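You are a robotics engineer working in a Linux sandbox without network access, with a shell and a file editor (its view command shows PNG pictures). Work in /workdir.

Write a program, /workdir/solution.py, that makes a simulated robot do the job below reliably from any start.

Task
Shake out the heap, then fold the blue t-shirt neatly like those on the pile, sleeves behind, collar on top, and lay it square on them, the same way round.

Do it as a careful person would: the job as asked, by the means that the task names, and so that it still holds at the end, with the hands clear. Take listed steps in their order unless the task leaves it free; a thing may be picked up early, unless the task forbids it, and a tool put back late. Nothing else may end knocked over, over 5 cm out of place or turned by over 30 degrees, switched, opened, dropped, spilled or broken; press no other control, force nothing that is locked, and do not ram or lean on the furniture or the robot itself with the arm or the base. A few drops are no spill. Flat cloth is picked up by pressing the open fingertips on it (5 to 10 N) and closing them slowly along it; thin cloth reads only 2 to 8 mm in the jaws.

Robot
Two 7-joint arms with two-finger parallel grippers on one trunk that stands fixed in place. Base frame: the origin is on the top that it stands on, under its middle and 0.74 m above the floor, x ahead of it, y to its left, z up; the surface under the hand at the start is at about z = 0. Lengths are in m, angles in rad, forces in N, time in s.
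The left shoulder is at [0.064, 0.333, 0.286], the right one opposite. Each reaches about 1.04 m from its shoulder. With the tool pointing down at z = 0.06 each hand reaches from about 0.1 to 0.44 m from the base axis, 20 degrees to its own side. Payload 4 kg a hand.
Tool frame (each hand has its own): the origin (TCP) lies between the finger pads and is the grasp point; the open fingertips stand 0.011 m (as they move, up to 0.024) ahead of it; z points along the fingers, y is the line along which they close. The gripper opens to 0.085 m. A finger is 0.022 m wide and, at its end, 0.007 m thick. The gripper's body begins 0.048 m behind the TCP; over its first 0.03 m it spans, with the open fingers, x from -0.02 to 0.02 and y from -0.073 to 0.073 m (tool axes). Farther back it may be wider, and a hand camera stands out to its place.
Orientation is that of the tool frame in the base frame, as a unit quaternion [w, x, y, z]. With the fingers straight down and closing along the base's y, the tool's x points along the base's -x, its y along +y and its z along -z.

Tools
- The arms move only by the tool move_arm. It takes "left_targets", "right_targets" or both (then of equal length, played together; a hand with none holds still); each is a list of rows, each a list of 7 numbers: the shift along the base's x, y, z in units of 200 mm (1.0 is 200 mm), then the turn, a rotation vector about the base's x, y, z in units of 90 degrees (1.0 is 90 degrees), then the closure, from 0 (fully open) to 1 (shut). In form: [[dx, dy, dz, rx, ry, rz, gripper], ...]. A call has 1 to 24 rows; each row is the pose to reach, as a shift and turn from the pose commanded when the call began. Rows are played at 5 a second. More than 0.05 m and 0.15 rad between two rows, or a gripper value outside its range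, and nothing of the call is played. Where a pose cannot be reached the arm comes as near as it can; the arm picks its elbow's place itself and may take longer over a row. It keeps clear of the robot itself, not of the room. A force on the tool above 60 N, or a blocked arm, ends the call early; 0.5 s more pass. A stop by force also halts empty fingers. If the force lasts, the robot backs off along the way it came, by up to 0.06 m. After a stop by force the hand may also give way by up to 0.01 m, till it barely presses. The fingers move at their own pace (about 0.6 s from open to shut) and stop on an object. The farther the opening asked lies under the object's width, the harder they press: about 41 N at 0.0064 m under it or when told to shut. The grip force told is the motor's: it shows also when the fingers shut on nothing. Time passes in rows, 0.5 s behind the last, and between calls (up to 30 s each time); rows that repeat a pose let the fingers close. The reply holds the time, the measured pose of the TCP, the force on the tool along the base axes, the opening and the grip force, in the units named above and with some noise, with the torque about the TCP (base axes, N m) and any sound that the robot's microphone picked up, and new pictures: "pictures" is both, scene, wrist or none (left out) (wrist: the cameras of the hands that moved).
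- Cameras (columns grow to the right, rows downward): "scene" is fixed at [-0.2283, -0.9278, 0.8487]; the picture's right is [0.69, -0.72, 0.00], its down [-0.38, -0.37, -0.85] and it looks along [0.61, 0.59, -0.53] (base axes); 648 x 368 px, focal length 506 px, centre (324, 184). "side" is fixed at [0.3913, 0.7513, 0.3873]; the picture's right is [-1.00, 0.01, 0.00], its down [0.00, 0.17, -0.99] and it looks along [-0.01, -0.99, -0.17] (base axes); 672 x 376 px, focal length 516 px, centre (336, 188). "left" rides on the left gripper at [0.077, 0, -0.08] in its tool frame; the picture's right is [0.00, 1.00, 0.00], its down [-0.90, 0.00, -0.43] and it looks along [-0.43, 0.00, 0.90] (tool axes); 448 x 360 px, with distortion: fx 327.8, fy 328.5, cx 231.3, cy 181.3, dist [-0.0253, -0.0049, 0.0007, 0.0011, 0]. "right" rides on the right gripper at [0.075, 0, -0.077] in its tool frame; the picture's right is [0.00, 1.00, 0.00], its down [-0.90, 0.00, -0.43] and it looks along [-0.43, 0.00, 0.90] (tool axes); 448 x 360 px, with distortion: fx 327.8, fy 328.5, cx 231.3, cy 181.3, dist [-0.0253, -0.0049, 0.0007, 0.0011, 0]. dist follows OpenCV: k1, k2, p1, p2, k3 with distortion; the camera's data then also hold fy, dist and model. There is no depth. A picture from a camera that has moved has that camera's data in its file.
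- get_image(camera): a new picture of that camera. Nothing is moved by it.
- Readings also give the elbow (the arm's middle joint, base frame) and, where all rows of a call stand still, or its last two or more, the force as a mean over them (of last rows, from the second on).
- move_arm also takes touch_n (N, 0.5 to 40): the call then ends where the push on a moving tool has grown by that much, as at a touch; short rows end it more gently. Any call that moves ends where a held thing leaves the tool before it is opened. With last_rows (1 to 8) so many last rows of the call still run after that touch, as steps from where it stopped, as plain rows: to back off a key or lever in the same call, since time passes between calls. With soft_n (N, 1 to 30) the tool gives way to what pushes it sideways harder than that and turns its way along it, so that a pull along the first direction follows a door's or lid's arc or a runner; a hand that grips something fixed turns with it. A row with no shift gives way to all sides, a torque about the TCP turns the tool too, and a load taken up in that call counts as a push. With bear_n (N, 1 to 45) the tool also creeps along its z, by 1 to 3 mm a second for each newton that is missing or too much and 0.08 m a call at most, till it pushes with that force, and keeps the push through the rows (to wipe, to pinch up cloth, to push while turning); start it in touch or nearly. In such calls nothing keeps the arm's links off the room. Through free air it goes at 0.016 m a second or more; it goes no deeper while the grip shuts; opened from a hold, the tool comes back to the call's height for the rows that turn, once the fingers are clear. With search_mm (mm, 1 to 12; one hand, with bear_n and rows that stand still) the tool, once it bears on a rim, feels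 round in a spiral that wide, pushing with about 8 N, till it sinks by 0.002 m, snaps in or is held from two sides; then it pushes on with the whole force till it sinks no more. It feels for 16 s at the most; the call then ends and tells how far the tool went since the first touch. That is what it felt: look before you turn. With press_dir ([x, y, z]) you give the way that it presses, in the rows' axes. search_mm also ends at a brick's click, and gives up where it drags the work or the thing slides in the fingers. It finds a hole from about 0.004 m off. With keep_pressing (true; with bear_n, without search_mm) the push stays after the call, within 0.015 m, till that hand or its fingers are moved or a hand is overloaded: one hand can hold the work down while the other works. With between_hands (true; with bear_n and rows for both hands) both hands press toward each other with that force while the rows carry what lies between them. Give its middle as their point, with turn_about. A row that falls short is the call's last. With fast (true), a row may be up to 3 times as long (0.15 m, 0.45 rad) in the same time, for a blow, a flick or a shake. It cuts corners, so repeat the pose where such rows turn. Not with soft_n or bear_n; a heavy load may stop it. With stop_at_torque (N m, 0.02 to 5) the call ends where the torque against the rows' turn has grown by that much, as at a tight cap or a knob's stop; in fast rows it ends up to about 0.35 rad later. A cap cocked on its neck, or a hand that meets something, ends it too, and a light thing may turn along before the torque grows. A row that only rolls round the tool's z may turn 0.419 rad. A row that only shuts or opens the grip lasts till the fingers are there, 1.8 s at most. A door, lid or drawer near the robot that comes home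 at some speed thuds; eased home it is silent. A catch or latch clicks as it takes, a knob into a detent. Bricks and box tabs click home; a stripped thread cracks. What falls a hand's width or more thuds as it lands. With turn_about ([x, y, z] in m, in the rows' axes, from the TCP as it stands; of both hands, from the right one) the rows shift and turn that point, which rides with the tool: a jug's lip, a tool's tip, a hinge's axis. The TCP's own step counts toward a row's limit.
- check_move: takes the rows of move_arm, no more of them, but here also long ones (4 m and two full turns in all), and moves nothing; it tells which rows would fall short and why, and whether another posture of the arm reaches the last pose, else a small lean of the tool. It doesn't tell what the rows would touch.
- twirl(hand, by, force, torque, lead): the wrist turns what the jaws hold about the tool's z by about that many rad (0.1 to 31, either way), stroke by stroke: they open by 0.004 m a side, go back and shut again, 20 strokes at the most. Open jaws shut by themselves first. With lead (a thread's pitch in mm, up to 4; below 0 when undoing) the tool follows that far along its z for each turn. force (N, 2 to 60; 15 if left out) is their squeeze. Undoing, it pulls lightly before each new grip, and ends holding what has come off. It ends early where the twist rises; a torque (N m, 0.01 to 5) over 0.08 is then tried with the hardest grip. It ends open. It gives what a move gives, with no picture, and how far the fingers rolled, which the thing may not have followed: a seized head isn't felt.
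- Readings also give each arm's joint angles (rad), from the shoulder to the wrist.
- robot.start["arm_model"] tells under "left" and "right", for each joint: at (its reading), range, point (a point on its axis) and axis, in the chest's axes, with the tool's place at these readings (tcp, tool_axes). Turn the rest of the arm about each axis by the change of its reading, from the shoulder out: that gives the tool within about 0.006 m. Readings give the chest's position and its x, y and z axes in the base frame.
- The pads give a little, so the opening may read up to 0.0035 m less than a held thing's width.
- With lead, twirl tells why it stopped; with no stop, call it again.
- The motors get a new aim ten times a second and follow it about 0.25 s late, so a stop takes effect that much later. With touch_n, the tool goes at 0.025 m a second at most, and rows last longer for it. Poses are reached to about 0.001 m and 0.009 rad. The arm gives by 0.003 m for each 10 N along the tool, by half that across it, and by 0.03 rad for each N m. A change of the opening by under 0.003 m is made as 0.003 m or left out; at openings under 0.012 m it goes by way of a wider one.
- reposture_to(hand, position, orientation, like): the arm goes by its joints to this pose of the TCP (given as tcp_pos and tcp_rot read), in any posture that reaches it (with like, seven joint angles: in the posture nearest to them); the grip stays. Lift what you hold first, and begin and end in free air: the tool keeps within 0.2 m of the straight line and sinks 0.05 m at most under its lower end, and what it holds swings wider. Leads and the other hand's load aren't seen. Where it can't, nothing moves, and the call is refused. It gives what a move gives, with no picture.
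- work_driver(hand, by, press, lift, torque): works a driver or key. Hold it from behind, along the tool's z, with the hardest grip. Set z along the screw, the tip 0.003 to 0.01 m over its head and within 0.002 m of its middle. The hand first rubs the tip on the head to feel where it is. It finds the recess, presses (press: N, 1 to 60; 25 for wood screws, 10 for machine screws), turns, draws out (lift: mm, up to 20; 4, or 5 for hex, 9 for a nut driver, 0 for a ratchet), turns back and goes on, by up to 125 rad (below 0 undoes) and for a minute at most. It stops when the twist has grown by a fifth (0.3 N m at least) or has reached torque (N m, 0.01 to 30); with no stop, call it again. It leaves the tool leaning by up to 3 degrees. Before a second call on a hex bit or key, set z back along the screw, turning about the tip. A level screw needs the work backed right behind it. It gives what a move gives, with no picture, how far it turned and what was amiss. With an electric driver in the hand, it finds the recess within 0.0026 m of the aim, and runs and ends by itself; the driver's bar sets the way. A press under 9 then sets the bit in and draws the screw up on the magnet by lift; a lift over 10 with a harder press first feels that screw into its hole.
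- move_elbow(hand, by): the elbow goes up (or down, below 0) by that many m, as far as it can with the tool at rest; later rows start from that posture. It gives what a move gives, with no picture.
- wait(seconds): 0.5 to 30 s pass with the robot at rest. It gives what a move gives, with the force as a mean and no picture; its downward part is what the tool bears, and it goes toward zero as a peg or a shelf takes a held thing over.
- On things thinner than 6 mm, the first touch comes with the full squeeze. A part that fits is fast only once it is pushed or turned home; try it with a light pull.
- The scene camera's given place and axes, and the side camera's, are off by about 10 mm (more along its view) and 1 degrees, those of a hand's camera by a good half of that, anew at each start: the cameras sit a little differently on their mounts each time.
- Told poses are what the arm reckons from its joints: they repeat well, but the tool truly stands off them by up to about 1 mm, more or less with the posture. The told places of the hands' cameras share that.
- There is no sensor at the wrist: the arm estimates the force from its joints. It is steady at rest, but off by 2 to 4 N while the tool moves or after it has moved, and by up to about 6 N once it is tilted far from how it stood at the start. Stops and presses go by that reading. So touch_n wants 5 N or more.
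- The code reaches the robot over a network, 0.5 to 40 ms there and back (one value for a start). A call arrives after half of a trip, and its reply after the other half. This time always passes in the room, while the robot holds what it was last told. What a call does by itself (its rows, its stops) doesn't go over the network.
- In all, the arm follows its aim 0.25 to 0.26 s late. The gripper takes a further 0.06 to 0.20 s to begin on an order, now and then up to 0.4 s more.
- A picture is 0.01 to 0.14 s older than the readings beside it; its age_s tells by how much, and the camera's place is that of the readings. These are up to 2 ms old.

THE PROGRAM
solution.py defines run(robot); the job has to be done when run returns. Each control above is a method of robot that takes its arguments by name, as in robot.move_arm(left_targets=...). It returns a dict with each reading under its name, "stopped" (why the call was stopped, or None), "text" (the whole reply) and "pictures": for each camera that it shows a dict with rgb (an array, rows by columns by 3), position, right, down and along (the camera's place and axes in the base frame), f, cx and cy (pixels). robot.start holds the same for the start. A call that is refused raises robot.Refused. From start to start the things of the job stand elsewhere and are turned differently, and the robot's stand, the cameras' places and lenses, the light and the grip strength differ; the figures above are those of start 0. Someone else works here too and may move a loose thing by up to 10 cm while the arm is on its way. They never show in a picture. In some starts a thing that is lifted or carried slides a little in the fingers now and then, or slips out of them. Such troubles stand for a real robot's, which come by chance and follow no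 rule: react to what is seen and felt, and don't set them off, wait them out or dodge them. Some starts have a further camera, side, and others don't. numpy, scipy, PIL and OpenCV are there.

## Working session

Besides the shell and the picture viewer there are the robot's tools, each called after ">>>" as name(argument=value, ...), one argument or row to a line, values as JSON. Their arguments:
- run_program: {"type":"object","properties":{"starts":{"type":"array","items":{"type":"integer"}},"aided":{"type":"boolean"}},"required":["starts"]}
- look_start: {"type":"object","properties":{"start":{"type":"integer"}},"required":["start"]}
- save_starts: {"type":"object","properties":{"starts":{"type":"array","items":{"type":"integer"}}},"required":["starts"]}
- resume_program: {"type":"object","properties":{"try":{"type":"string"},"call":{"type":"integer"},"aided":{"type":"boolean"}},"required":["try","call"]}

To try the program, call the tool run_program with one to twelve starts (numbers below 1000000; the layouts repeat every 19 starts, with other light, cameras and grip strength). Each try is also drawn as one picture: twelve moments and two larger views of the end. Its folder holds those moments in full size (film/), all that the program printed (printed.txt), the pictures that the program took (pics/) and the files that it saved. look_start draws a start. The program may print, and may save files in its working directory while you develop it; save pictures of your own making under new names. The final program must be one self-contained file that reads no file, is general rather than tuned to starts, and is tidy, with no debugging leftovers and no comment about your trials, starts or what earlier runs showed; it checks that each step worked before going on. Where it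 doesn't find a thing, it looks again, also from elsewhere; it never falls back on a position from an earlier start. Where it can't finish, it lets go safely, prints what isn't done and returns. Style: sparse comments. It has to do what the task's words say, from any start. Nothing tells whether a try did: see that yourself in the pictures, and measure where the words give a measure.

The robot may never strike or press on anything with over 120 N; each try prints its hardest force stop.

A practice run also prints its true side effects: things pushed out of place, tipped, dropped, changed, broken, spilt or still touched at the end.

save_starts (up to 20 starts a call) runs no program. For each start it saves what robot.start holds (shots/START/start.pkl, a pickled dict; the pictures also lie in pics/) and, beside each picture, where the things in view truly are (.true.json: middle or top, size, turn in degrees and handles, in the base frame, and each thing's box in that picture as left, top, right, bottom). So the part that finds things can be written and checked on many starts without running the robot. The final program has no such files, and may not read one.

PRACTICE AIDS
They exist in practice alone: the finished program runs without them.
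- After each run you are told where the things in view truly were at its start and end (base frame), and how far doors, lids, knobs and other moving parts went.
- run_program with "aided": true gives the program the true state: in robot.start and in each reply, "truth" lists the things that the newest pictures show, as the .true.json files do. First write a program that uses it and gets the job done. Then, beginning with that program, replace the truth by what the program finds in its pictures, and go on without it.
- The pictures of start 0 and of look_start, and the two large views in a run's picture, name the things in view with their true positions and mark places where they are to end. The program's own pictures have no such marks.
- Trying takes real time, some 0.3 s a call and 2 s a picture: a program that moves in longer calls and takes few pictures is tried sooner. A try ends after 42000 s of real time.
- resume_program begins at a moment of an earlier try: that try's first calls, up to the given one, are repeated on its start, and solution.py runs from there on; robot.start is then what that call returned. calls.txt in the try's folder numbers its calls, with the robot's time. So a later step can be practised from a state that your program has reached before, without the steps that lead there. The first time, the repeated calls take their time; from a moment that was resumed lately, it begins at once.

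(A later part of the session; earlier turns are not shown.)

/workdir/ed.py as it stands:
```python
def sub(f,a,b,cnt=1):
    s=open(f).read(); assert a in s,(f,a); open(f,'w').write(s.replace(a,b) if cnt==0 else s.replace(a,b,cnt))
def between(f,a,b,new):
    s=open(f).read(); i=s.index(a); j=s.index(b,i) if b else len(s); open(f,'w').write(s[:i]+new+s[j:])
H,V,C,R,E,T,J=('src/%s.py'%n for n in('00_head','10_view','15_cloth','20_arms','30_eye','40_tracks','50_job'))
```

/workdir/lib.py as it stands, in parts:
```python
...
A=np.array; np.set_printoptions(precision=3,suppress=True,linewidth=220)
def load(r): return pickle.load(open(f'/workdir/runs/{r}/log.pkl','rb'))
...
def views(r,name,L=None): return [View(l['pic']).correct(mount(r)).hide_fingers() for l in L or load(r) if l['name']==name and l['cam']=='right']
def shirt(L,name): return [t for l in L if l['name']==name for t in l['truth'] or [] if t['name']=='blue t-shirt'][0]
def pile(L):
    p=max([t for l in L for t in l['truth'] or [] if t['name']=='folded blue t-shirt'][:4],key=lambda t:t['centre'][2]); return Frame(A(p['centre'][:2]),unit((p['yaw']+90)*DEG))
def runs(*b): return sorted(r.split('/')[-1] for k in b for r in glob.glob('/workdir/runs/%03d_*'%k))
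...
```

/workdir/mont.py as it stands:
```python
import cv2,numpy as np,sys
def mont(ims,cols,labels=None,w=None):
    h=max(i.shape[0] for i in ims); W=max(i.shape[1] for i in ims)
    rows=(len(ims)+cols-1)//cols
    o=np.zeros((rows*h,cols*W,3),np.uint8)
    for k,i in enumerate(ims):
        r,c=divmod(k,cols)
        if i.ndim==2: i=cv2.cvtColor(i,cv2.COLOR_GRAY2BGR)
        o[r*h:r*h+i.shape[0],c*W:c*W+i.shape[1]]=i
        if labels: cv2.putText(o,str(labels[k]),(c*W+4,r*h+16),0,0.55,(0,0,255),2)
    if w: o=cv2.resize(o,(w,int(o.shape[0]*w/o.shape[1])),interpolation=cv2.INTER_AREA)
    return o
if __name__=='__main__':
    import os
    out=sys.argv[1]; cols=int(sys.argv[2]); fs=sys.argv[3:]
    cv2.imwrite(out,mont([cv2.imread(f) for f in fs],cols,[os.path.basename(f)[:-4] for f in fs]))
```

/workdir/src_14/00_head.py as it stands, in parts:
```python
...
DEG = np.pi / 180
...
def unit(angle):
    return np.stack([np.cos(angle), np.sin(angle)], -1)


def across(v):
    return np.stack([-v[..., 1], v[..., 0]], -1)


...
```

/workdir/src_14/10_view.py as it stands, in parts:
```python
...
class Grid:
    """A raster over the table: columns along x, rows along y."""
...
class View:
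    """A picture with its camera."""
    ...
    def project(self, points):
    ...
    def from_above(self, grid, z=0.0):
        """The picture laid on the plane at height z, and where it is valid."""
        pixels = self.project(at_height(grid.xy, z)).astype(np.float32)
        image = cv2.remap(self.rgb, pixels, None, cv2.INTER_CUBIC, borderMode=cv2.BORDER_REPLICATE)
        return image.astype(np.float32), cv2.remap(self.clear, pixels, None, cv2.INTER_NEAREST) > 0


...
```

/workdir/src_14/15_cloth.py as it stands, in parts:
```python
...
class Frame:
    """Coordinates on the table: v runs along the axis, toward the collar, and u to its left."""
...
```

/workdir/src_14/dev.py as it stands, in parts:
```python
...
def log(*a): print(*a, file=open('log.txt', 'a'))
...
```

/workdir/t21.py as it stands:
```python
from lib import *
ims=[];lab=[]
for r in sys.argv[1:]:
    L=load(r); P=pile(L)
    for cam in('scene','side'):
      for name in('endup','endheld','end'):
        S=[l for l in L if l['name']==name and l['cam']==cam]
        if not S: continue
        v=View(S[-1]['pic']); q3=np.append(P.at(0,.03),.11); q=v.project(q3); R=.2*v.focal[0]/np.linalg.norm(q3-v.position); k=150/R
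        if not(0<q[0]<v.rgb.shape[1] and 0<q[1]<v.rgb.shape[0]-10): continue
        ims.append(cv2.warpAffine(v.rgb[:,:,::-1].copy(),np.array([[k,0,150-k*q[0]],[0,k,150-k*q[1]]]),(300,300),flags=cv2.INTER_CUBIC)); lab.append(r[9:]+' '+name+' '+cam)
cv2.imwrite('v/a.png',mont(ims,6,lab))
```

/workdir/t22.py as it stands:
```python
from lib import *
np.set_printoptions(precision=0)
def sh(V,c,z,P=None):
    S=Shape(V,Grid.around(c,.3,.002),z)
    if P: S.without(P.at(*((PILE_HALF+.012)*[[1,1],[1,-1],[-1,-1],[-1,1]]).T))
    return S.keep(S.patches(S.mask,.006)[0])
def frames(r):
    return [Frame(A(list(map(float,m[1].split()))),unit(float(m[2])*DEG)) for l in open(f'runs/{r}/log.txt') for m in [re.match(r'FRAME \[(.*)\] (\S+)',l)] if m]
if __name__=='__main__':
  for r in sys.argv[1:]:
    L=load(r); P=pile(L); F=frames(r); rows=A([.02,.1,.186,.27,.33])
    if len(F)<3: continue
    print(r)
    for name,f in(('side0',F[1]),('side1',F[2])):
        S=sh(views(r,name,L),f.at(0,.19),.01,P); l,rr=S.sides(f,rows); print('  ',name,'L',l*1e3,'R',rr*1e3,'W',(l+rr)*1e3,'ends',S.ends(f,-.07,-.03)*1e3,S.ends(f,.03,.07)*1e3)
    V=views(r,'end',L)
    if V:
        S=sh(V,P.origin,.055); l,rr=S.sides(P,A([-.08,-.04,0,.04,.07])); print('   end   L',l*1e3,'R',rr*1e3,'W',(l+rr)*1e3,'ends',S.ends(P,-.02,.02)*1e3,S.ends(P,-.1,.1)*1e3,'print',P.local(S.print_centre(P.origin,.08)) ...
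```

>>> run_program(
  starts=[570,571,572,573,574,577,579,582,585,586,587,588],
)

```text
start 570: the program ran to its end; ended at 235 s after 142 calls; force stops 0; side effects: none; picture: runs/014_start570/film.png
truly, at the start (base frame, m): blue t-shirt middle [0.473, -0.26, 0.034], its own corners (two of the hem, then the upper outer ends) [[0.379, -0.24, 0.002], [0.455, -0.294, 0.001], [0.518, -0.349, 0.001], [0.475, -0.156, 0.001]], the middle of its top edge [0.579, -0.256, 0.009], 24% lying open; folded blue t-shirt middle [0.261, -0.486, 0.03], turned -77.0 degrees; folded blue t-shirt middle [0.254, -0.479, 0.01], turned -80.0 degrees
truly, at the end (base frame, m): blue t-shirt middle [0.253, -0.485, 0.057], its own corners (two of the hem, then the upper outer ends) [[0.315, -0.421, 0.051], [0.322, -0.514, 0.064], [0.305, -0.509, 0.059], [0.291, -0.472, 0.056]], the middle of its top edge [0.346, -0.46, 0.042], 28% lying open; folded blue t-shirt middle [0.261, -0.486, 0.03], turned -77.0 degrees; folded blue t-shirt middle [0.254, -0.479, 0.01], turned -80.0 degrees; label feeder middle [0.216, 0.42, 0.038], turned -90.0 degrees
The shirt lies folded on the pile.

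start 571: the program ran to its end; ended at 235 s after 150 calls; force stops 0; side effects: none; picture: runs/014_start571/film.png
truly, at the start (base frame, m): blue t-shirt middle [0.431, 0.029, 0.034], its own corners (two of the hem, then the upper outer ends) [[0.374, -0.048, 0.002], [0.454, -0.001, 0.001], [0.53, 0.033, 0.001], [0.337, 0.074, 0.001]], the middle of its top edge [0.471, 0.127, 0.009], 23% lying open; folded blue t-shirt middle [0.365, -0.295, 0.03], turned -33.0 degrees; folded blue t-shirt middle [0.355, -0.295, 0.01], turned -35.0 degrees
truly, at the end (base frame, m): blue t-shirt middle [0.357, -0.305, 0.056], its own corners (two of the hem, then the upper outer ends) [[0.338, -0.215, 0.042], [0.439, -0.257, 0.046], [0.353, -0.272, 0.048], [0.377, -0.266, 0.054]], the middle of its top edge [0.422, -0.221, 0.042], 29% lying open; folded blue t-shirt middle [0.365, -0.295, 0.03], turned -33.0 degrees; folded blue t-shirt middle [0.355, -0.295, 0.01], turned -35.0 degrees
truly, parts that move: dispatch carton front flap turns from -90 (shut) to 60 (open) degrees: 6 at the start, 6 to 6 on the way, 6 at the end
The shirt lies folded on the pile.

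start 572: the program ran to its end; ended at 307 s after 202 calls; force stops 0; side effects: none; picture: runs/014_start572/film.png
truly, at the start (base frame, m): blue t-shirt middle [0.37, -0.049, 0.034], its own corners (two of the hem, then the upper outer ends) [[0.326, -0.134, 0.002], [0.398, -0.075, 0.001], [0.468, -0.03, 0.001], [0.27, -0.018, 0.001]], the middle of its top edge [0.395, 0.054, 0.009], 23% lying open; folded blue t-shirt middle [0.361, -0.32, 0.03], turned -39.0 degrees
truly, at the end (base frame, m): blue t-shirt middle [0.354, -0.324, 0.055], its own corners (two of the hem, then the upper outer ends) [[0.375, -0.236, 0.056], [0.451, -0.287, 0.046], [0.383, -0.286, 0.048], [0.348, -0.284, 0.056]], the middle of its top edge [0.408, -0.246, 0.042], 28% lying open; folded blue t-shirt middle [0.361, -0.32, 0.03], turned -39.0 degrees; folded blue t-shirt middle [0.353, -0.32, 0.01], turned -41.0 degrees
The shirt lies folded on the pile.

start 573: the program ran to its end; ended at 224 s after 140 calls; force stops 0; side effects: none; picture: runs/014_start573/film.png
truly, at the start (base frame, m): blue t-shirt middle [0.455, 0.024, 0.034], its own corners (two of the hem, then the upper outer ends) [[0.363, -0.001, 0.002], [0.455, -0.014, 0.001], [0.536, -0.034, 0.001], [0.41, 0.118, 0.001]], the middle of its top edge [0.548, 0.076, 0.009], 24% lying open; folded blue t-shirt middle [0.253, -0.228, 0.03], turned -85.0 degrees; folded blue t-shirt middle [0.247, -0.223, 0.01], turned -88.0 degrees
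truly, at the end (base frame, m): blue t-shirt middle [0.235, -0.236, 0.055], its own corners (two of the hem, then the upper outer ends) [[0.334, -0.19, 0.053], [0.309, -0.266, 0.053], [0.276, -0.242, 0.047], [0.268, -0.217, 0.055]], the middle of its top edge [0.329, -0.228, 0.051], 27% lying open; folded blue t-shirt middle [0.253, -0.228, 0.03], turned -85.0 degrees; folded blue t-shirt middle [0.247, -0.223, 0.01], turned -88.0 degrees
truly, parts that move: dispatch carton front flap turns from -90 (shut) to 60 (open) degrees: 6 at the start, 6 to 6 on the way, 6 at the end; dispatch carton left flap turns from -90 (shut) to 60 (open) degrees: 7 at the start, 7 to 7 on the way, 7 at the end
The shirt lies folded on the pile.

start 574: the program ran to its end; ended at 211 s after 138 calls; force stops 0; side effects: none; picture: runs/014_start574/film.png
truly, at the start (base frame, m): blue t-shirt middle [0.501, -0.142, 0.034], its own corners (two of the hem, then the upper outer ends) [[0.44, -0.216, 0.002], [0.522, -0.173, 0.001], [0.6, -0.142, 0.001], [0.409, -0.092, 0.001]], the middle of its top edge [0.545, -0.045, 0.009], 23% lying open; folded blue t-shirt middle [0.347, -0.482, 0.03], turned -55.0 degrees; folded blue t-shirt middle [0.338, -0.483, 0.01], turned -57.0 degrees
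truly, at the end (base frame, m): blue t-shirt middle [0.339, -0.486, 0.055], its own corners (two of the hem, then the upper outer ends) [[0.374, -0.394, 0.047], [0.424, -0.465, 0.049], [0.379, -0.479, 0.052], [0.365, -0.449, 0.053]], the middle of its top edge [0.421, -0.433, 0.042], 28% lying open; dispatch carton front flap middle [0.438, -0.763, -0.03], turned to 6.0 degrees (shut -90.0, open 60.0)
truly, parts that move: dispatch carton front flap turns from -90 (shut) to 60 (open) degrees: 6 at the start, 6 to 6 on the way, 6 at the end
The shirt lies folded on the pile.

start 577: the program ran to its end; ended at 1080 s after 667 calls; force stops 0; side effects: none; picture: runs/014_start577/film.png
truly, at the start (base frame, m): blue t-shirt middle [0.573, -0.176, 0.034], its own corners (two of the hem, then the upper outer ends) [[0.547, -0.268, 0.002], [0.606, -0.197, 0.001], [0.665, -0.138, 0.001], [0.469, -0.167, 0.001]], the middle of its top edge [0.577, -0.07, 0.009], 24% lying open; folded blue t-shirt middle [0.507, -0.487, 0.03], turned -67.0 degrees; folded blue t-shirt middle [0.497, -0.489, 0.01], turned -70.0 degrees
truly, at the end (base frame, m): blue t-shirt middle [0.283, -0.171, 0.006], its own corners (two of the hem, then the upper outer ends) [[0.306, -0.332, 0.002], [0.441, -0.186, 0.002], [0.41, 0.032, 0.003], [0.069, -0.22, 0.013]], the middle of its top edge [0.183, -0.043, 0.002], 83% lying open; folded blue t-shirt middle [0.507, -0.487, 0.03], turned -67.0 degrees; folded blue t-shirt middle [0.497, -0.489, 0.01], turned -70.0 degrees
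truly, parts that move: dispatch carton front flap turns from -90 (shut) to 60 (open) degrees: 6 at the start, 6 to 6 on the way, 6 at the end
Looking again: stopped in row 4 (left hand): the arm was blocked (upper arm on something outside); the commanded pose is now the measured one.
Looking again: stopped in row 4 (left hand): the arm was blocked (upper arm on something outside); the commanded pose is now the measured one.
Looking again: stopped in row 4 (left hand): the arm was blocked (upper arm on something outside); the commanded pose is now the measured one.
Starting anew: the strip cannot be taken up.
Looking again: stopped in row 4 (left hand): the arm was blocked (upper arm on something outside); the commanded pose is now the measured one.
Looking again: stopped in row 4 (left hand): the arm was blocked (upper arm on something outside); the commanded pose is now the measured one.
Looking again: stopped in row 4 (left hand): the arm was blocked (upper arm on something outside); the commanded pose is now the measured one.
Starting anew: the strip cannot be taken up.
Stopped: the shirt does not come to lie open.
Not done: the shirt is not stacked.

start 579: the program ran to its end; ended at 195 s after 138 calls; force stops 0; side effects: none; picture: runs/014_start579/film.png
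truly, at the start (base frame, m): blue t-shirt middle [0.442, -0.035, 0.034], its own corners (two of the hem, then the upper outer ends) [[0.366, -0.093, 0.002], [0.456, -0.071, 0.001], [0.539, -0.059, 0.001], [0.364, 0.035, 0.001]], the middle of its top edge [0.508, 0.048, 0.009], 24% lying open; folded blue t-shirt middle [0.401, -0.299, 0.03], turned -43.0 degrees; folded blue t-shirt middle [0.394, -0.3, 0.01], turned -45.0 degrees
truly, at the end (base frame, m): blue t-shirt middle [0.396, -0.308, 0.056], its own corners (two of the hem, then the upper outer ends) [[0.41, -0.209, 0.048], [0.471, -0.279, 0.046], [0.463, -0.298, 0.053], [0.425, -0.278, 0.045]], the middle of its top edge [0.472, -0.24, 0.042], 28% lying open; folded blue t-shirt middle [0.401, -0.299, 0.03], turned -43.0 degrees; folded blue t-shirt middle [0.394, -0.3, 0.01], turned -45.0 degrees
truly, parts that move: dispatch carton front flap turns from -90 (shut) to 60 (open) degrees: 6 at the start, 6 to 6 on the way, 6 at the end
The shirt lies folded on the pile.

start 582: the program ran to its end; ended at 235 s after 146 calls; force stops 0; side effects: none; picture: runs/014_start582/film.png
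truly, at the start (base frame, m): blue t-shirt middle [0.577, -0.098, 0.034], its own corners (two of the hem, then the upper outer ends) [[0.52, -0.176, 0.002], [0.6, -0.129, 0.001], [0.676, -0.094, 0.001], [0.482, -0.053, 0.001]], the middle of its top edge [0.617, 0.0, 0.009], 24% lying open; folded blue t-shirt middle [0.546, -0.478, 0.03], turned -52.0 degrees; folded blue t-shirt middle [0.538, -0.479, 0.01], turned -55.0 degrees
truly, at the end (base frame, m): blue t-shirt middle [0.542, -0.487, 0.054], its own corners (two of the hem, then the upper outer ends) [[0.576, -0.392, 0.051], [0.656, -0.506, 0.048], [0.614, -0.482, 0.053], [0.577, -0.458, 0.047]], the middle of its top edge [0.616, -0.423, 0.042], 30% lying open
truly, parts that move: dispatch carton front flap turns from -90 (shut) to 60 (open) degrees: 6 at the start, 6 to 6 on the way, 6 at the end
The shirt lies folded on the pile.

start 585: the program ran to its end; ended at 247 s after 150 calls; force stops 0; side effects: none; picture: runs/014_start585/film.png
truly, at the start (base frame, m): blue t-shirt middle [0.529, -0.434, 0.034], its own corners (two of the hem, then the upper outer ends) [[0.434, -0.443, 0.002], [0.522, -0.472, 0.001], [0.598, -0.506, 0.001], [0.501, -0.334, 0.001]], the middle of its top edge [0.63, -0.399, 0.009], 24% lying open; folded blue t-shirt middle [0.248, -0.586, 0.03], turned -121.0 degrees; folded blue t-shirt middle [0.239, -0.576, 0.01], turned -123.0 degrees
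truly, at the end (base frame, m): blue t-shirt middle [0.242, -0.573, 0.054], its own corners (two of the hem, then the upper outer ends) [[0.352, -0.546, 0.04], [0.298, -0.649, 0.048], [0.27, -0.577, 0.046], [0.28, -0.567, 0.056]], the middle of its top edge [0.324, -0.631, 0.042], 29% lying open; folded blue t-shirt middle [0.248, -0.586, 0.03], turned -121.0 degrees; folded blue t-shirt middle [0.239, -0.576, 0.01], turned -123.0 degrees; label feeder middle [0.216, 0.32, 0.038], turned -90.0 degrees
truly, parts that move: dispatch carton front flap turns from -90 (shut) to 60 (open) degrees: 6 at the start, 6 to 6 on the way, 6 at the end; dispatch carton left flap turns from -90 (shut) to 60 (open) degrees: 7 at the start, 7 to 7 on the way, 7 at the end
The shirt lies folded on the pile.

start 586: the program ran to its end; ended at 428 s after 286 calls; force stops 0; side effects: none; picture: runs/014_start586/film.png
truly, at the start (base frame, m): blue t-shirt middle [0.535, -0.112, 0.034], its own corners (two of the hem, then the upper outer ends) [[0.459, -0.171, 0.002], [0.549, -0.147, 0.001], [0.632, -0.135, 0.001], [0.456, -0.043, 0.001]], the middle of its top edge [0.6, -0.028, 0.009], 24% lying open; folded blue t-shirt middle [0.426, -0.424, 0.03], turned -43.0 degrees; folded blue t-shirt middle [0.419, -0.424, 0.01], turned -46.0 degrees
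truly, at the end (base frame, m): blue t-shirt middle [0.369, -0.07, 0.005], its own corners (two of the hem, then the upper outer ends) [[0.398, 0.151, 0.003], [0.186, 0.061, 0.002], [0.193, -0.228, 0.01], [0.6, -0.079, 0.008]], the middle of its top edge [0.428, -0.233, 0.002], 92% lying open
    ~~~~~~~~~~~~~~^^^^^^^^^^^^^^^^^^^^^^^^^^^^^
  File "solution.py", line 840, in learn
    self.mount = calibrate(self.bundles, self.mount)
                 ~~~~~~~~~^^^^^^^^^^^^^^^^^^^^^^^^^^
  File "solution.py", line 289, in calibrate
    return optimize.least_squares(misses, mount, x_scale=0.005, max_nfev=30).x
           ~~~~~~~~~~~~~~~~~~~~~~^^^^^^^^^^^^^^^^^^^^^^^^^^^^^^^^^^^^^^^^^^^
    return func(*args, **kwargs)
    vector_fun = VectorFunction(
        fun_wrapped,
    ...<6 lines>...
        workers=workers
    )
    self._update_fun()
    ~~~~~~~~~~~~~~~~^^
    self.f = self.fun_wrapped(xp_copy(self.x))
             ~~~~~~~~~~~~~~~~^^^^^^^^^^^^^^^^^
    return np.atleast_1d(self.fun(x))
                         ~~~~~~~~^^^
    return self.f(x, *self.args, **self.kwargs)
           ~~~~~~^^^^^^^^^^^^^^^^^^^^^^^^^^^^^^
  File "solution.py", line 286, in misses
    parts = [np.arcsinh(spots.meet(trial)[1] / 0.0012) / np.sqrt(len(spots.found) + 10) for spots in bundles]
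                        ~~~~~~~~~~^^^^^^^
  File "solution.py", line 275, in meet
    rays = np.einsum('svi,vij->svj', self.rays, np.array([view.axes for view in self.views]))
    return c_einsum(*operands, **kwargs)
ValueError: operands could not be broadcast together with remapped shapes [original->remapped]: (44,2,3)->(44,2,newaxis,3) (3,3,3)->(3,3,3)

start 587: the program ran to its end; ended at 215 s after 145 calls; force stops 0; side effects: none; picture: runs/014_start587/film.png
truly, at the start (base frame, m): blue t-shirt middle [0.52, -0.075, 0.034], its own corners (two of the hem, then the upper outer ends) [[0.464, -0.153, 0.002], [0.543, -0.105, 0.001], [0.619, -0.069, 0.001], [0.425, -0.031, 0.001]], the middle of its top edge [0.558, 0.024, 0.009], 24% lying open; folded blue t-shirt middle [0.444, -0.336, 0.03], turned -45.0 degrees; folded blue t-shirt middle [0.437, -0.336, 0.01], turned -47.0 degrees
truly, at the end (base frame, m): blue t-shirt middle [0.442, -0.338, 0.055], its own corners (two of the hem, then the upper outer ends) [[0.464, -0.232, 0.044], [0.53, -0.318, 0.047], [0.487, -0.312, 0.048], [0.461, -0.296, 0.045]], the middle of its top edge [0.513, -0.27, 0.044], 29% lying open; folded blue t-shirt middle [0.437, -0.336, 0.01], turned -47.0 degrees
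The shirt lies folded on the pile.

start 588: the program ran to its end; ended at 271 s after 171 calls; force stops 0; side effects: none; picture: runs/014_start588/film.png
truly, at the start (base frame, m): blue t-shirt middle [0.456, -0.262, 0.034], its own corners (two of the hem, then the upper outer ends) [[0.361, -0.269, 0.002], [0.448, -0.3, 0.001], [0.524, -0.336, 0.001], [0.43, -0.161, 0.001]], the middle of its top edge [0.557, -0.229, 0.009], 24% lying open
truly, at the end (base frame, m): blue t-shirt middle [0.13, -0.51, 0.055], its own corners (two of the hem, then the upper outer ends) [[0.184, -0.445, 0.055], [0.215, -0.507, 0.047], [0.182, -0.494, 0.05], [0.178, -0.48, 0.06]], the middle of its top edge [0.223, -0.474, 0.044], 29% lying open; folded blue t-shirt middle [0.15, -0.515, 0.03], turned -70.0 degrees; dispatch carton front flap middle [-0.03, -0.75, -0.03], turned to 6.0 degrees (shut -90.0, open 60.0)
truly, parts that move: dispatch carton front flap turns from -90 (shut) to 60 (open) degrees: 6 at the start, 6 to 6 on the way, 6 at the end
Not done: the shirt lies on the pile, but it is not square on the pile.
```

```bash
cd /workdir && python3 - <<'E'
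from ed import *
sub('lib.py','''def pile(L):
''','''def logpile(r):
    m=[re.match(r'PILE cpu \\S+ \\[(.*?)\\] (\\S+)',l) for l in open(f'/workdir/runs/{r}/log.txt') if l.startswith('PILE')][-1]
    return Frame(A(list(map(float,m[1].split()))),unit(float(m[2])*DEG))
def pile(L,r=None):
    if not any(l['truth'] for l in L): return logpile(r)
''')
sub('t21.py','pile(L)','pile(L,r)'); sub('t22.py','pile(L)','pile(L,r)')
E
cat > t23.py <<'E'
from lib import *
ims=[];lab=[]
for r in sys.argv[1:]:
    L=load(r); P=pile(L,r); V=views(r,'end',L)
    if not V: continue
    M=A([-across(P.axis),P.axis]); c=P.origin
    g=Grid((-.15,-.15),(.15,.15),.001); g.xy=c+g.xy@M
    im,ok=V[0].from_above(g,.055); im=np.ascontiguousarray(np.clip(im,0,255).astype('u1')[::-1,:,::-1])
    cv2.rectangle(im,(60,50),(240,250),(0,255,255),1); ims.append(im); lab.append(r[9:])
    for cam in('scene','side'):
        S=[l for l in L if l['name']=='end' and l['cam']==cam]; im=np.zeros((300,300,3),'u1')
        if S:
            v=View(S[0]['pic']); q3=np.append(c,.04); q=v.project(q3); R=.16*v.focal[0]/np.linalg.norm(q3-v.position); k=150/R
            im=cv2.warpAffine(v.rgb[:,:,::-1].copy(),np.array([[k,0,150-k*q[0]],[0,k,150-k*q[1]]]),(300,300),flags=cv2.INTER_CUBIC)
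        ims.append(im); lab.append(cam)
cv2.imwrite('v/a.png',mont(ims,6,lab))
E
python3 t23.py 014_start{571,579,574,570,573,588,582,585,587,572}; python3 t22.py 014_start{571,579,574,570,573,588,582,585,587,572}
```

```text
014_start571
   side0 L [141. 144. 145. 194. 170.] R [63. 64. 64. 63. 59.] W [205. 208. 209. 257. 229.] ends [ -1. 380.] [  5. 377.]
   side1 L [77. 77. 76. 76. 75.] R [74. 75. 75. 74. 73.] W [151. 152. 151. 150. 147.] ends [  3. 383.] [  3. 382.]
   end   L [81. 83. 90. 91. 88.] R [82. 81. 85. 85. 84.] W [163. 164. 175. 176. 172.] ends [-102.   91.] [-101.   98.] print [-4. -7.]
014_start579
   side0 L [145. 143. 146. 188. 165.] R [60. 62. 63. 62. 60.] W [205. 205. 208. 249. 225.] ends [ -1. 378.] [  2. 378.]
   side1 L [77. 77. 75. 74. 75.] R [76. 78. 77. 76. 74.] W [153. 154. 152. 150. 149.] ends [  4. 383.] [  2. 379.]
   end   L [82. 81. 85. 90. 88.] R [80. 82. 86. 88. 86.] W [161. 163. 171. 178. 174.] ends [-99.  90.] [-99.  95.] print [-4. -7.]
014_start574
   side0 L [145. 143. 144. 187. 175.] R [61. 61. 62. 61. 58.] W [207. 204. 207. 248. 233.] ends [  5. 382.] [  8. 379.]
   side1 L [78. 75. 75. 75. 76.] R [72. 72. 72. 74. 71.] W [150. 147. 147. 149. 147.] ends [  6. 380.] [  7. 380.]
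   end   L [77. 81. 87. 94. 86.] R [79. 81. 82. 83. 83.] W [156. 162. 169. 177. 169.] ends [-99.  85.] [-99.  92.] print [-3. -9.]
014_start570
   side0 L [146. 144. 145. 201. 160.] R [62. 62. 65. 64. 62.] W [208. 207. 210. 265. 222.] ends [ -4. 381.] [ -1. 379.]
   side1 L [71. 73. 74. 73. 73.] R [74. 74. 75. 75. 73.] W [145. 148. 149. 149. 147.] ends [  4. 386.] [ -4. 382.]
   end   L [ 78.  84.  93. 101. 101.] R [80. 82. 84. 86. 84.] W [158. 166. 176. 187. 184.] ends [-103.   90.] [-103.   95.] print [  5. -13.]
014_start573
   side0 L [144. 145. 147. 204. 168.] R [61. 65. 65. 65. 64.] W [205. 210. 212. 269. 231.] ends [ -3. 385.] [  6. 378.]
   side1 L [73. 74. 72. 71. 74.] R [82. 81. 80. 81. 80.] W [155. 155. 152. 151. 153.] ends [  4. 383.] [ -5. 379.]
   end   L [76. 77. 80. 86. 84.] R [82. 86. 88. 93. 92.] W [158. 163. 168. 179. 176.] ends [-107.   83.] [-108.   88.] print [ -0. -30.]
014_start588
   side0 L [144. 145. 146. 186. 167.] R [61. 63. 63. 64. 62.] W [205. 208. 209. 250. 229.] ends [  6. 383.] [  7. 379.]
   side1 L [81. 83. 81. 81. 85.] R [69. 67. 67. 68. 68.] W [150. 151. 149. 149. 153.] ends [  8. 384.] [  6. 382.]
   end   L [ 79.  93. 109. 114.  86.] R [75. 76. 78. 78. 76.] W [154. 170. 187. 192. 163.] ends [-111.   86.] [-111.   89.] print [  7. -23.]
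014_start582
   side0 L [144. 144. 144. 194. 167.] R [58. 62. 62. 62. 58.] W [202. 206. 206. 255. 226.] ends [  2. 380.] [  6. 378.]
   side1 L [81. 79. 75. 76. 77.] R [75. 75. 76. 75. 72.] W [157. 154. 151. 151. 149.] ends [  5. 381.] [  6. 381.]
   end   L [78. 79. 85. 90. 91.] R [ 79.  89.  97. 103.  99.] W [157. 168. 182. 193. 191.] ends [-101.   87.] [-100.   93.] print [  0. -10.]
014_start585
   side0 L [145. 144. 144. 179. 167.] R [57. 59. 61. 62. 60.] W [202. 204. 204. 242. 228.] ends [  3. 380.] [  6. 379.]
   side1 L [81. 80. 78. 78. 79.] R [69. 73. 74. 73. 70.] W [150. 154. 153. 150. 149.] ends [  9. 383.] [  8. 381.]
   end   L [ 81.  88. 100. 105.  88.] R [76. 75. 77. 77. 75.] W [157. 164. 177. 183. 163.] ends [-104.   85.] [-103.   92.] print [  1. -14.]
014_start587
   side0 L [144. 144. 146. 206. 167.] R [62. 64. 64. 63. 64.] W [206. 208. 210. 269. 231.] ends [ -0. 384.] [  6. 378.]
   side1 L [73. 73. 72. 72. 74.] R [77. 81. 79. 79. 77.] W [150. 154. 151. 151. 151.] ends [  5. 385.] [  2. 381.]
   end   L [ 77.  79.  85.  94. 100.] R [76. 80. 83. 86. 85.] W [153. 158. 168. 180. 185.] ends [-100.   93.] [-100.  101.] print [  1. -13.]
014_start572
   side0 L [143. 144. 142. 194. 173.] R [66. 65. 65. 66. 68.] W [208. 210. 207. 261. 241.] ends [ -4. 381.] [  0. 377.]
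   side1 L [76. 77. 75. 76. 78.] R [76. 73. 72. 74. 75.] W [151. 150. 147. 150. 153.] ends [ -1. 383.] [ -4. 380.]
   end   L [79. 82. 92. 97. 98.] R [79. 80. 82. 84. 84.] W [158. 162. 174. 181. 182.] ends [-104.   88.] [-103.   93.] print [ -1. -14.]
```

View /workdir/v/a.png

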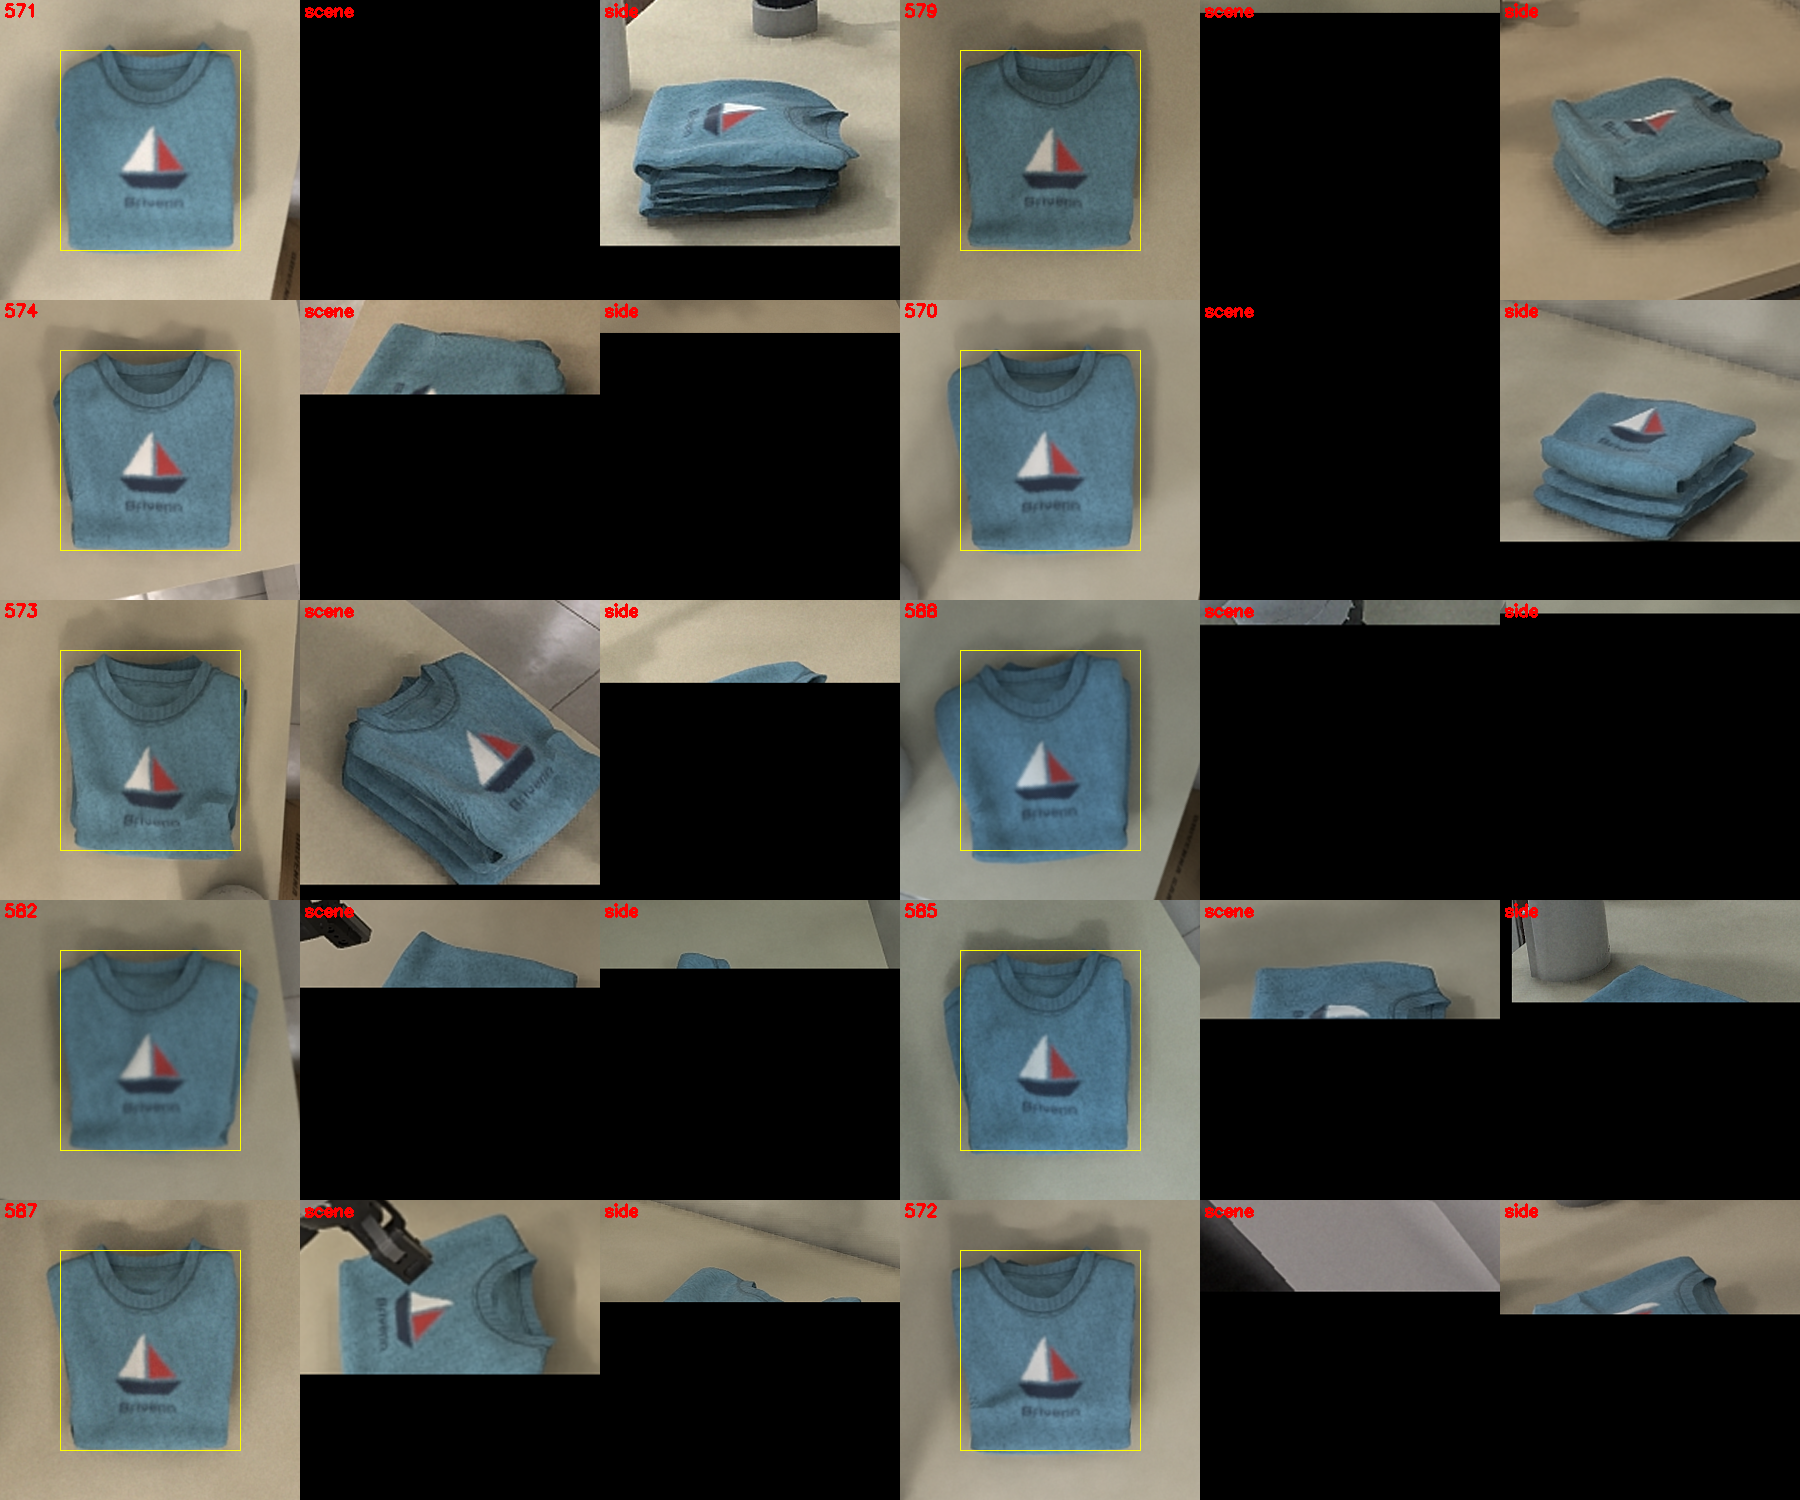

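```bash
cd /workdir && ls runs/014_start571; cat runs/014_start571/printed.txt | tail -5; grep -v '^#' runs/014_start577/log.txt | cut -c1-220 | head -120
```

```text
calls.pkl
calls.txt
film
film.png
log.pkl
log.txt
pics
printed.txt
solution.py
The shirt lies folded on the pile.
FIT PILE_OUTLINE [ 0.508 -0.49 ] 23.5 0.80
FIT PILE_OUTLINE [ 0.563 -0.184] -137.8 0.67
SURVEY cpu 0.5 [ 0.508 -0.49 ] 23.5 [ 0.571 -0.182] (array([0.707, 0.707]), np.float64(0.444)) [[np.float64(-0.10083902439024406), np.float64(0.1427121951219513), 0.08, 0.09]]
FIT PILE_OUTLINE [ 0.508 -0.488] 22.4 1.00
PILE cpu 0.4 [ 0.508 -0.488] 22.4 0.04160931268950413 [-0.    -0.001 -0.    -0.001  0.    -0.   ]
PLACES cpu 5.5 [10. 20.] [('9.1', '[ 0.134 -0.04 ] -15.0'), ('9.7', '[ 0.183 -0.024] -30.0'), ('11.9', '[ 0.158 -0.09 ] 0.0'), ('12.8', '[0.214 0.046] -45.0')]
SEEN cpu 0.2 [ 0.568 -0.178] area 0.0262 [-0.    -0.001 -0.    -0.001  0.    -0.   ]
FIT OPEN_OUTLINE None 0.00
FIT HEM_OUTLINE [ 0.615 -0.26 ] 153.4 0.50
ACTION s1
HANG [ 0.469 -0.182  0.661 -0.14 ] 0.42 0.27
PLAN cpu 0.2 0 ('left', 'right') strain 0.3 cost 1.7
MOVED False
SEEN cpu 0.3 [ 0.393 -0.149] area 0.0834 [-0.001 -0.002 -0.     0.001 -0.002 -0.   ]
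FIT OPEN_OUTLINE [ 0.447 -0.373] 104.3 0.50
FIT HEM_OUTLINE [ 0.26  -0.201] 20.6 0.99
ACTION s2
PLAN cpu 0.2 0 ('right', 'left') strain 0.1 cost 1.1
MOVED False
SEEN cpu 0.3 [ 0.322 -0.091] area 0.1114 [-0.001 -0.002 -0.     0.003 -0.002 -0.   ]
FIT OPEN_OUTLINE [ 0.14  -0.043] -14.7 1.00
FIT HEM_OUTLINE [ 0.141 -0.044] -14.6 1.00
ACTION side0
FRAME [ 0.14  -0.043] -14.7
PLAN cpu 0.0 0 ('left', 'right') strain 0.0 cost 0.0
MOVED False
SEEN cpu 0.2 [ 0.328 -0.074] area 0.0800 [-0.001 -0.002 -0.     0.003 -0.002 -0.   ]
FIT LEFT_OUTLINE [ 0.13  -0.075] -13.1 1.00
ACTION side1
FRAME [ 0.13  -0.075] -13.1
PLAN cpu 0.0 0 ('left', 'right') strain 0.0 cost 0.0
MOVED False
SEEN cpu 0.2 [ 0.32  -0.088] area 0.0568 [-0.001 -0.002 -0.     0.003 -0.002 -0.   ]
ACTION end
FRAME [ 0.136 -0.046] -13.7
FIT PILE_OUTLINE [ 0.507 -0.488] 22.5 1.00
PILE cpu 0.1 [ 0.507 -0.488] 22.5 0.04160931268950413 [-0.001 -0.002 -0.     0.003 -0.002 -0.   ]
PLAN cpu 0.2 0 ('right', 'left') strain 0.1 cost 1.4
MOVED False
SEEN cpu 0.2 [ 0.32  -0.089] area 0.0568 [-0.001 -0.002 -0.     0.003 -0.002 -0.   ]
PLAN cpu 0.2 0 ('right', 'left') strain 0.1 cost 1.4
MOVED False
SEEN cpu 0.2 [ 0.32 -0.09] area 0.0568 [-0.001 -0.002 -0.     0.003 -0.002 -0.   ]
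PLAN cpu 0.2 0 ('right', 'left') strain 0.1 cost 1.4
MOVED False
SEEN cpu 0.3 [ 0.32 -0.09] area 0.0571 [-0.001 -0.002 -0.     0.003 -0.002 -0.   ]
RAISE stack Mishap('the strip cannot be taken up')
ACTION down
SEEN cpu 0.3 [ 0.32 -0.09] area 0.0580 [-0.001 -0.002 -0.     0.003 -0.002 -0.   ]
FIT OPEN_OUTLINE None 0.00
FIT HEM_OUTLINE [ 0.261 -0.156] 76.6 0.77
ACTION s1_2
HANG [ 0.484 -0.18   0.132 -0.104] 0.364111093969625 0.23486949114679784
PLAN cpu 0.0 0 ('right', 'left') strain 0.0 cost 0.0
MOVED False
SEEN cpu 0.3 [ 0.272 -0.149] area 0.0839 [-0.001 -0.002 -0.     0.003 -0.002 -0.   ]
FIT OPEN_OUTLINE None 0.00
FIT HEM_OUTLINE [ 0.245 -0.267] 60.4 0.71
ACTION s1_3
HANG [ 0.16   0.004  0.446 -0.076] 0.3009781136716981 0.34
PLAN cpu 0.0 0 ('left', 'right') strain 0.0 cost 0.0
MOVED False
SEEN cpu 0.3 [ 0.333 -0.167] area 0.1119 [-0.001 -0.002 -0.     0.004 -0.002 -0.   ]
FIT OPEN_OUTLINE [ 0.499 -0.052] -147.0 0.77
FIT HEM_OUTLINE [ 0.497 -0.051] -145.7 0.55
ACTION s1_4
HANG [ 0.15  -0.036  0.432 -0.01 ] 0.2871960451701259 0.34
PLAN cpu 0.0 0 ('left', 'right') strain 0.0 cost 0.0
MOVED False
SEEN cpu 0.3 [ 0.326 -0.199] area 0.1082 [-0.001 -0.002 -0.     0.004 -0.002 -0.   ]
FIT OPEN_OUTLINE [ 0.29  -0.404] 78.4 0.78
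FIT HEM_OUTLINE [ 0.266 -0.381] 63.4 0.49
ACTION s1_5
HANG [ 0.184 -0.322  0.144 -0.072] 0.2571797780234433 0.34
PLAN cpu 0.2 0 ('right', 'left') strain 0.1 cost 4.0
MOVED False
SEEN cpu 0.3 [ 0.292 -0.15 ] area 0.1000 [-0.001 -0.002 -0.     0.004 -0.002 -0.   ]
FIT OPEN_OUTLINE [ 0.438 -0.315] 130.0 0.68
FIT HEM_OUTLINE [ 0.199 -0.292] 63.1 0.55
ACTION s1_6
HANG [ 0.414  0.03   0.444 -0.24 ] 0.2756615541441225 0.34
PLAN cpu 0.0 0 ('left', 'right') strain 0.0 cost 0.0
MOVED False
SEEN cpu 0.4 [ 0.326 -0.182] area 0.1156 [-0.001 -0.002 -0.     0.004 -0.002 -0.   ]
FIT OPEN_OUTLINE [ 0.256 -0.365] 68.3 0.86
FIT HEM_OUTLINE [ 0.263 -0.366] 70.0 0.85
ACTION s2_2
PLAN cpu 0.2 0 ('right', 'left') strain 0.4 cost 3.1
MOVED False
SEEN cpu 0.4 [ 0.332 -0.09 ] area 0.1117 [-0.001 -0.002 -0.     0.004 -0.002 -0.   ]
FIT OPEN_OUTLINE [ 0.143 -0.044] -13.9 0.90
FIT HEM_OUTLINE [ 0.148 -0.044] -14.3 0.90
ACTION side0_2
FRAME [ 0.143 -0.044] -13.9
PLAN cpu 0.0 0 ('left', 'right') strain 0.0 cost 0.0
MOVED False
SEEN cpu 0.3 [ 0.332 -0.072] area 0.0817 [-0.001 -0.002 -0.     0.004 -0.002 -0.   ]
FIT LEFT_OUTLINE [ 0.134 -0.072] -13.8 1.00
ACTION side1_2
FRAME [ 0.134 -0.072] -13.8
PLAN cpu 0.0 0 ('left', 'right') strain 0.0 cost 0.0
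MOVED False
SEEN cpu 0.3 [ 0.324 -0.085] area 0.0550 [-0.001 -0.002 -0.     0.004 -0.002 -0.   ]
ACTION end_2
FRAME [ 0.14  -0.041] -14.9
FIT PILE_OUTLINE [ 0.508 -0.488] 22.1 1.00
PILE cpu 0.1 [ 0.508 -0.488] 22.1 0.04160931268950413 [-0.001 -0.002 -0.     0.004 -0.002 -0.   ]
PLAN cpu 0.2 0 ('right', 'left') strain 0.1 cost 1.4
MOVED False
SEEN cpu 0.3 [ 0.323 -0.087] area 0.0545 [-0.001 -0.002 -0.     0.004 -0.002 -0.   ]
PLAN cpu 0.2 0 ('right', 'left') strain 0.1 cost 1.5
MOVED False
SEEN cpu 0.3 [ 0.323 -0.088] area 0.0545 [-0.001 -0.002 -0.     0.004 -0.002 -0.   ]
PLAN cpu 0.2 0 ('right', 'left') strain 0.1 cost 1.5
MOVED False
SEEN cpu 0.3 [ 0.322 -0.09 ] area 0.0540 [-0.001 -0.002 -0.     0.004 -0.002 -0.   ]
RAISE stack Mishap('the strip cannot be taken up')
ACTION down_2
SEEN cpu 0.3 [ 0.322 -0.09 ] area 0.0550 [-0.001 -0.002 -0.     0.004 -0.002 -0.   ]
FIT OPEN_OUTLINE None 0.00
```

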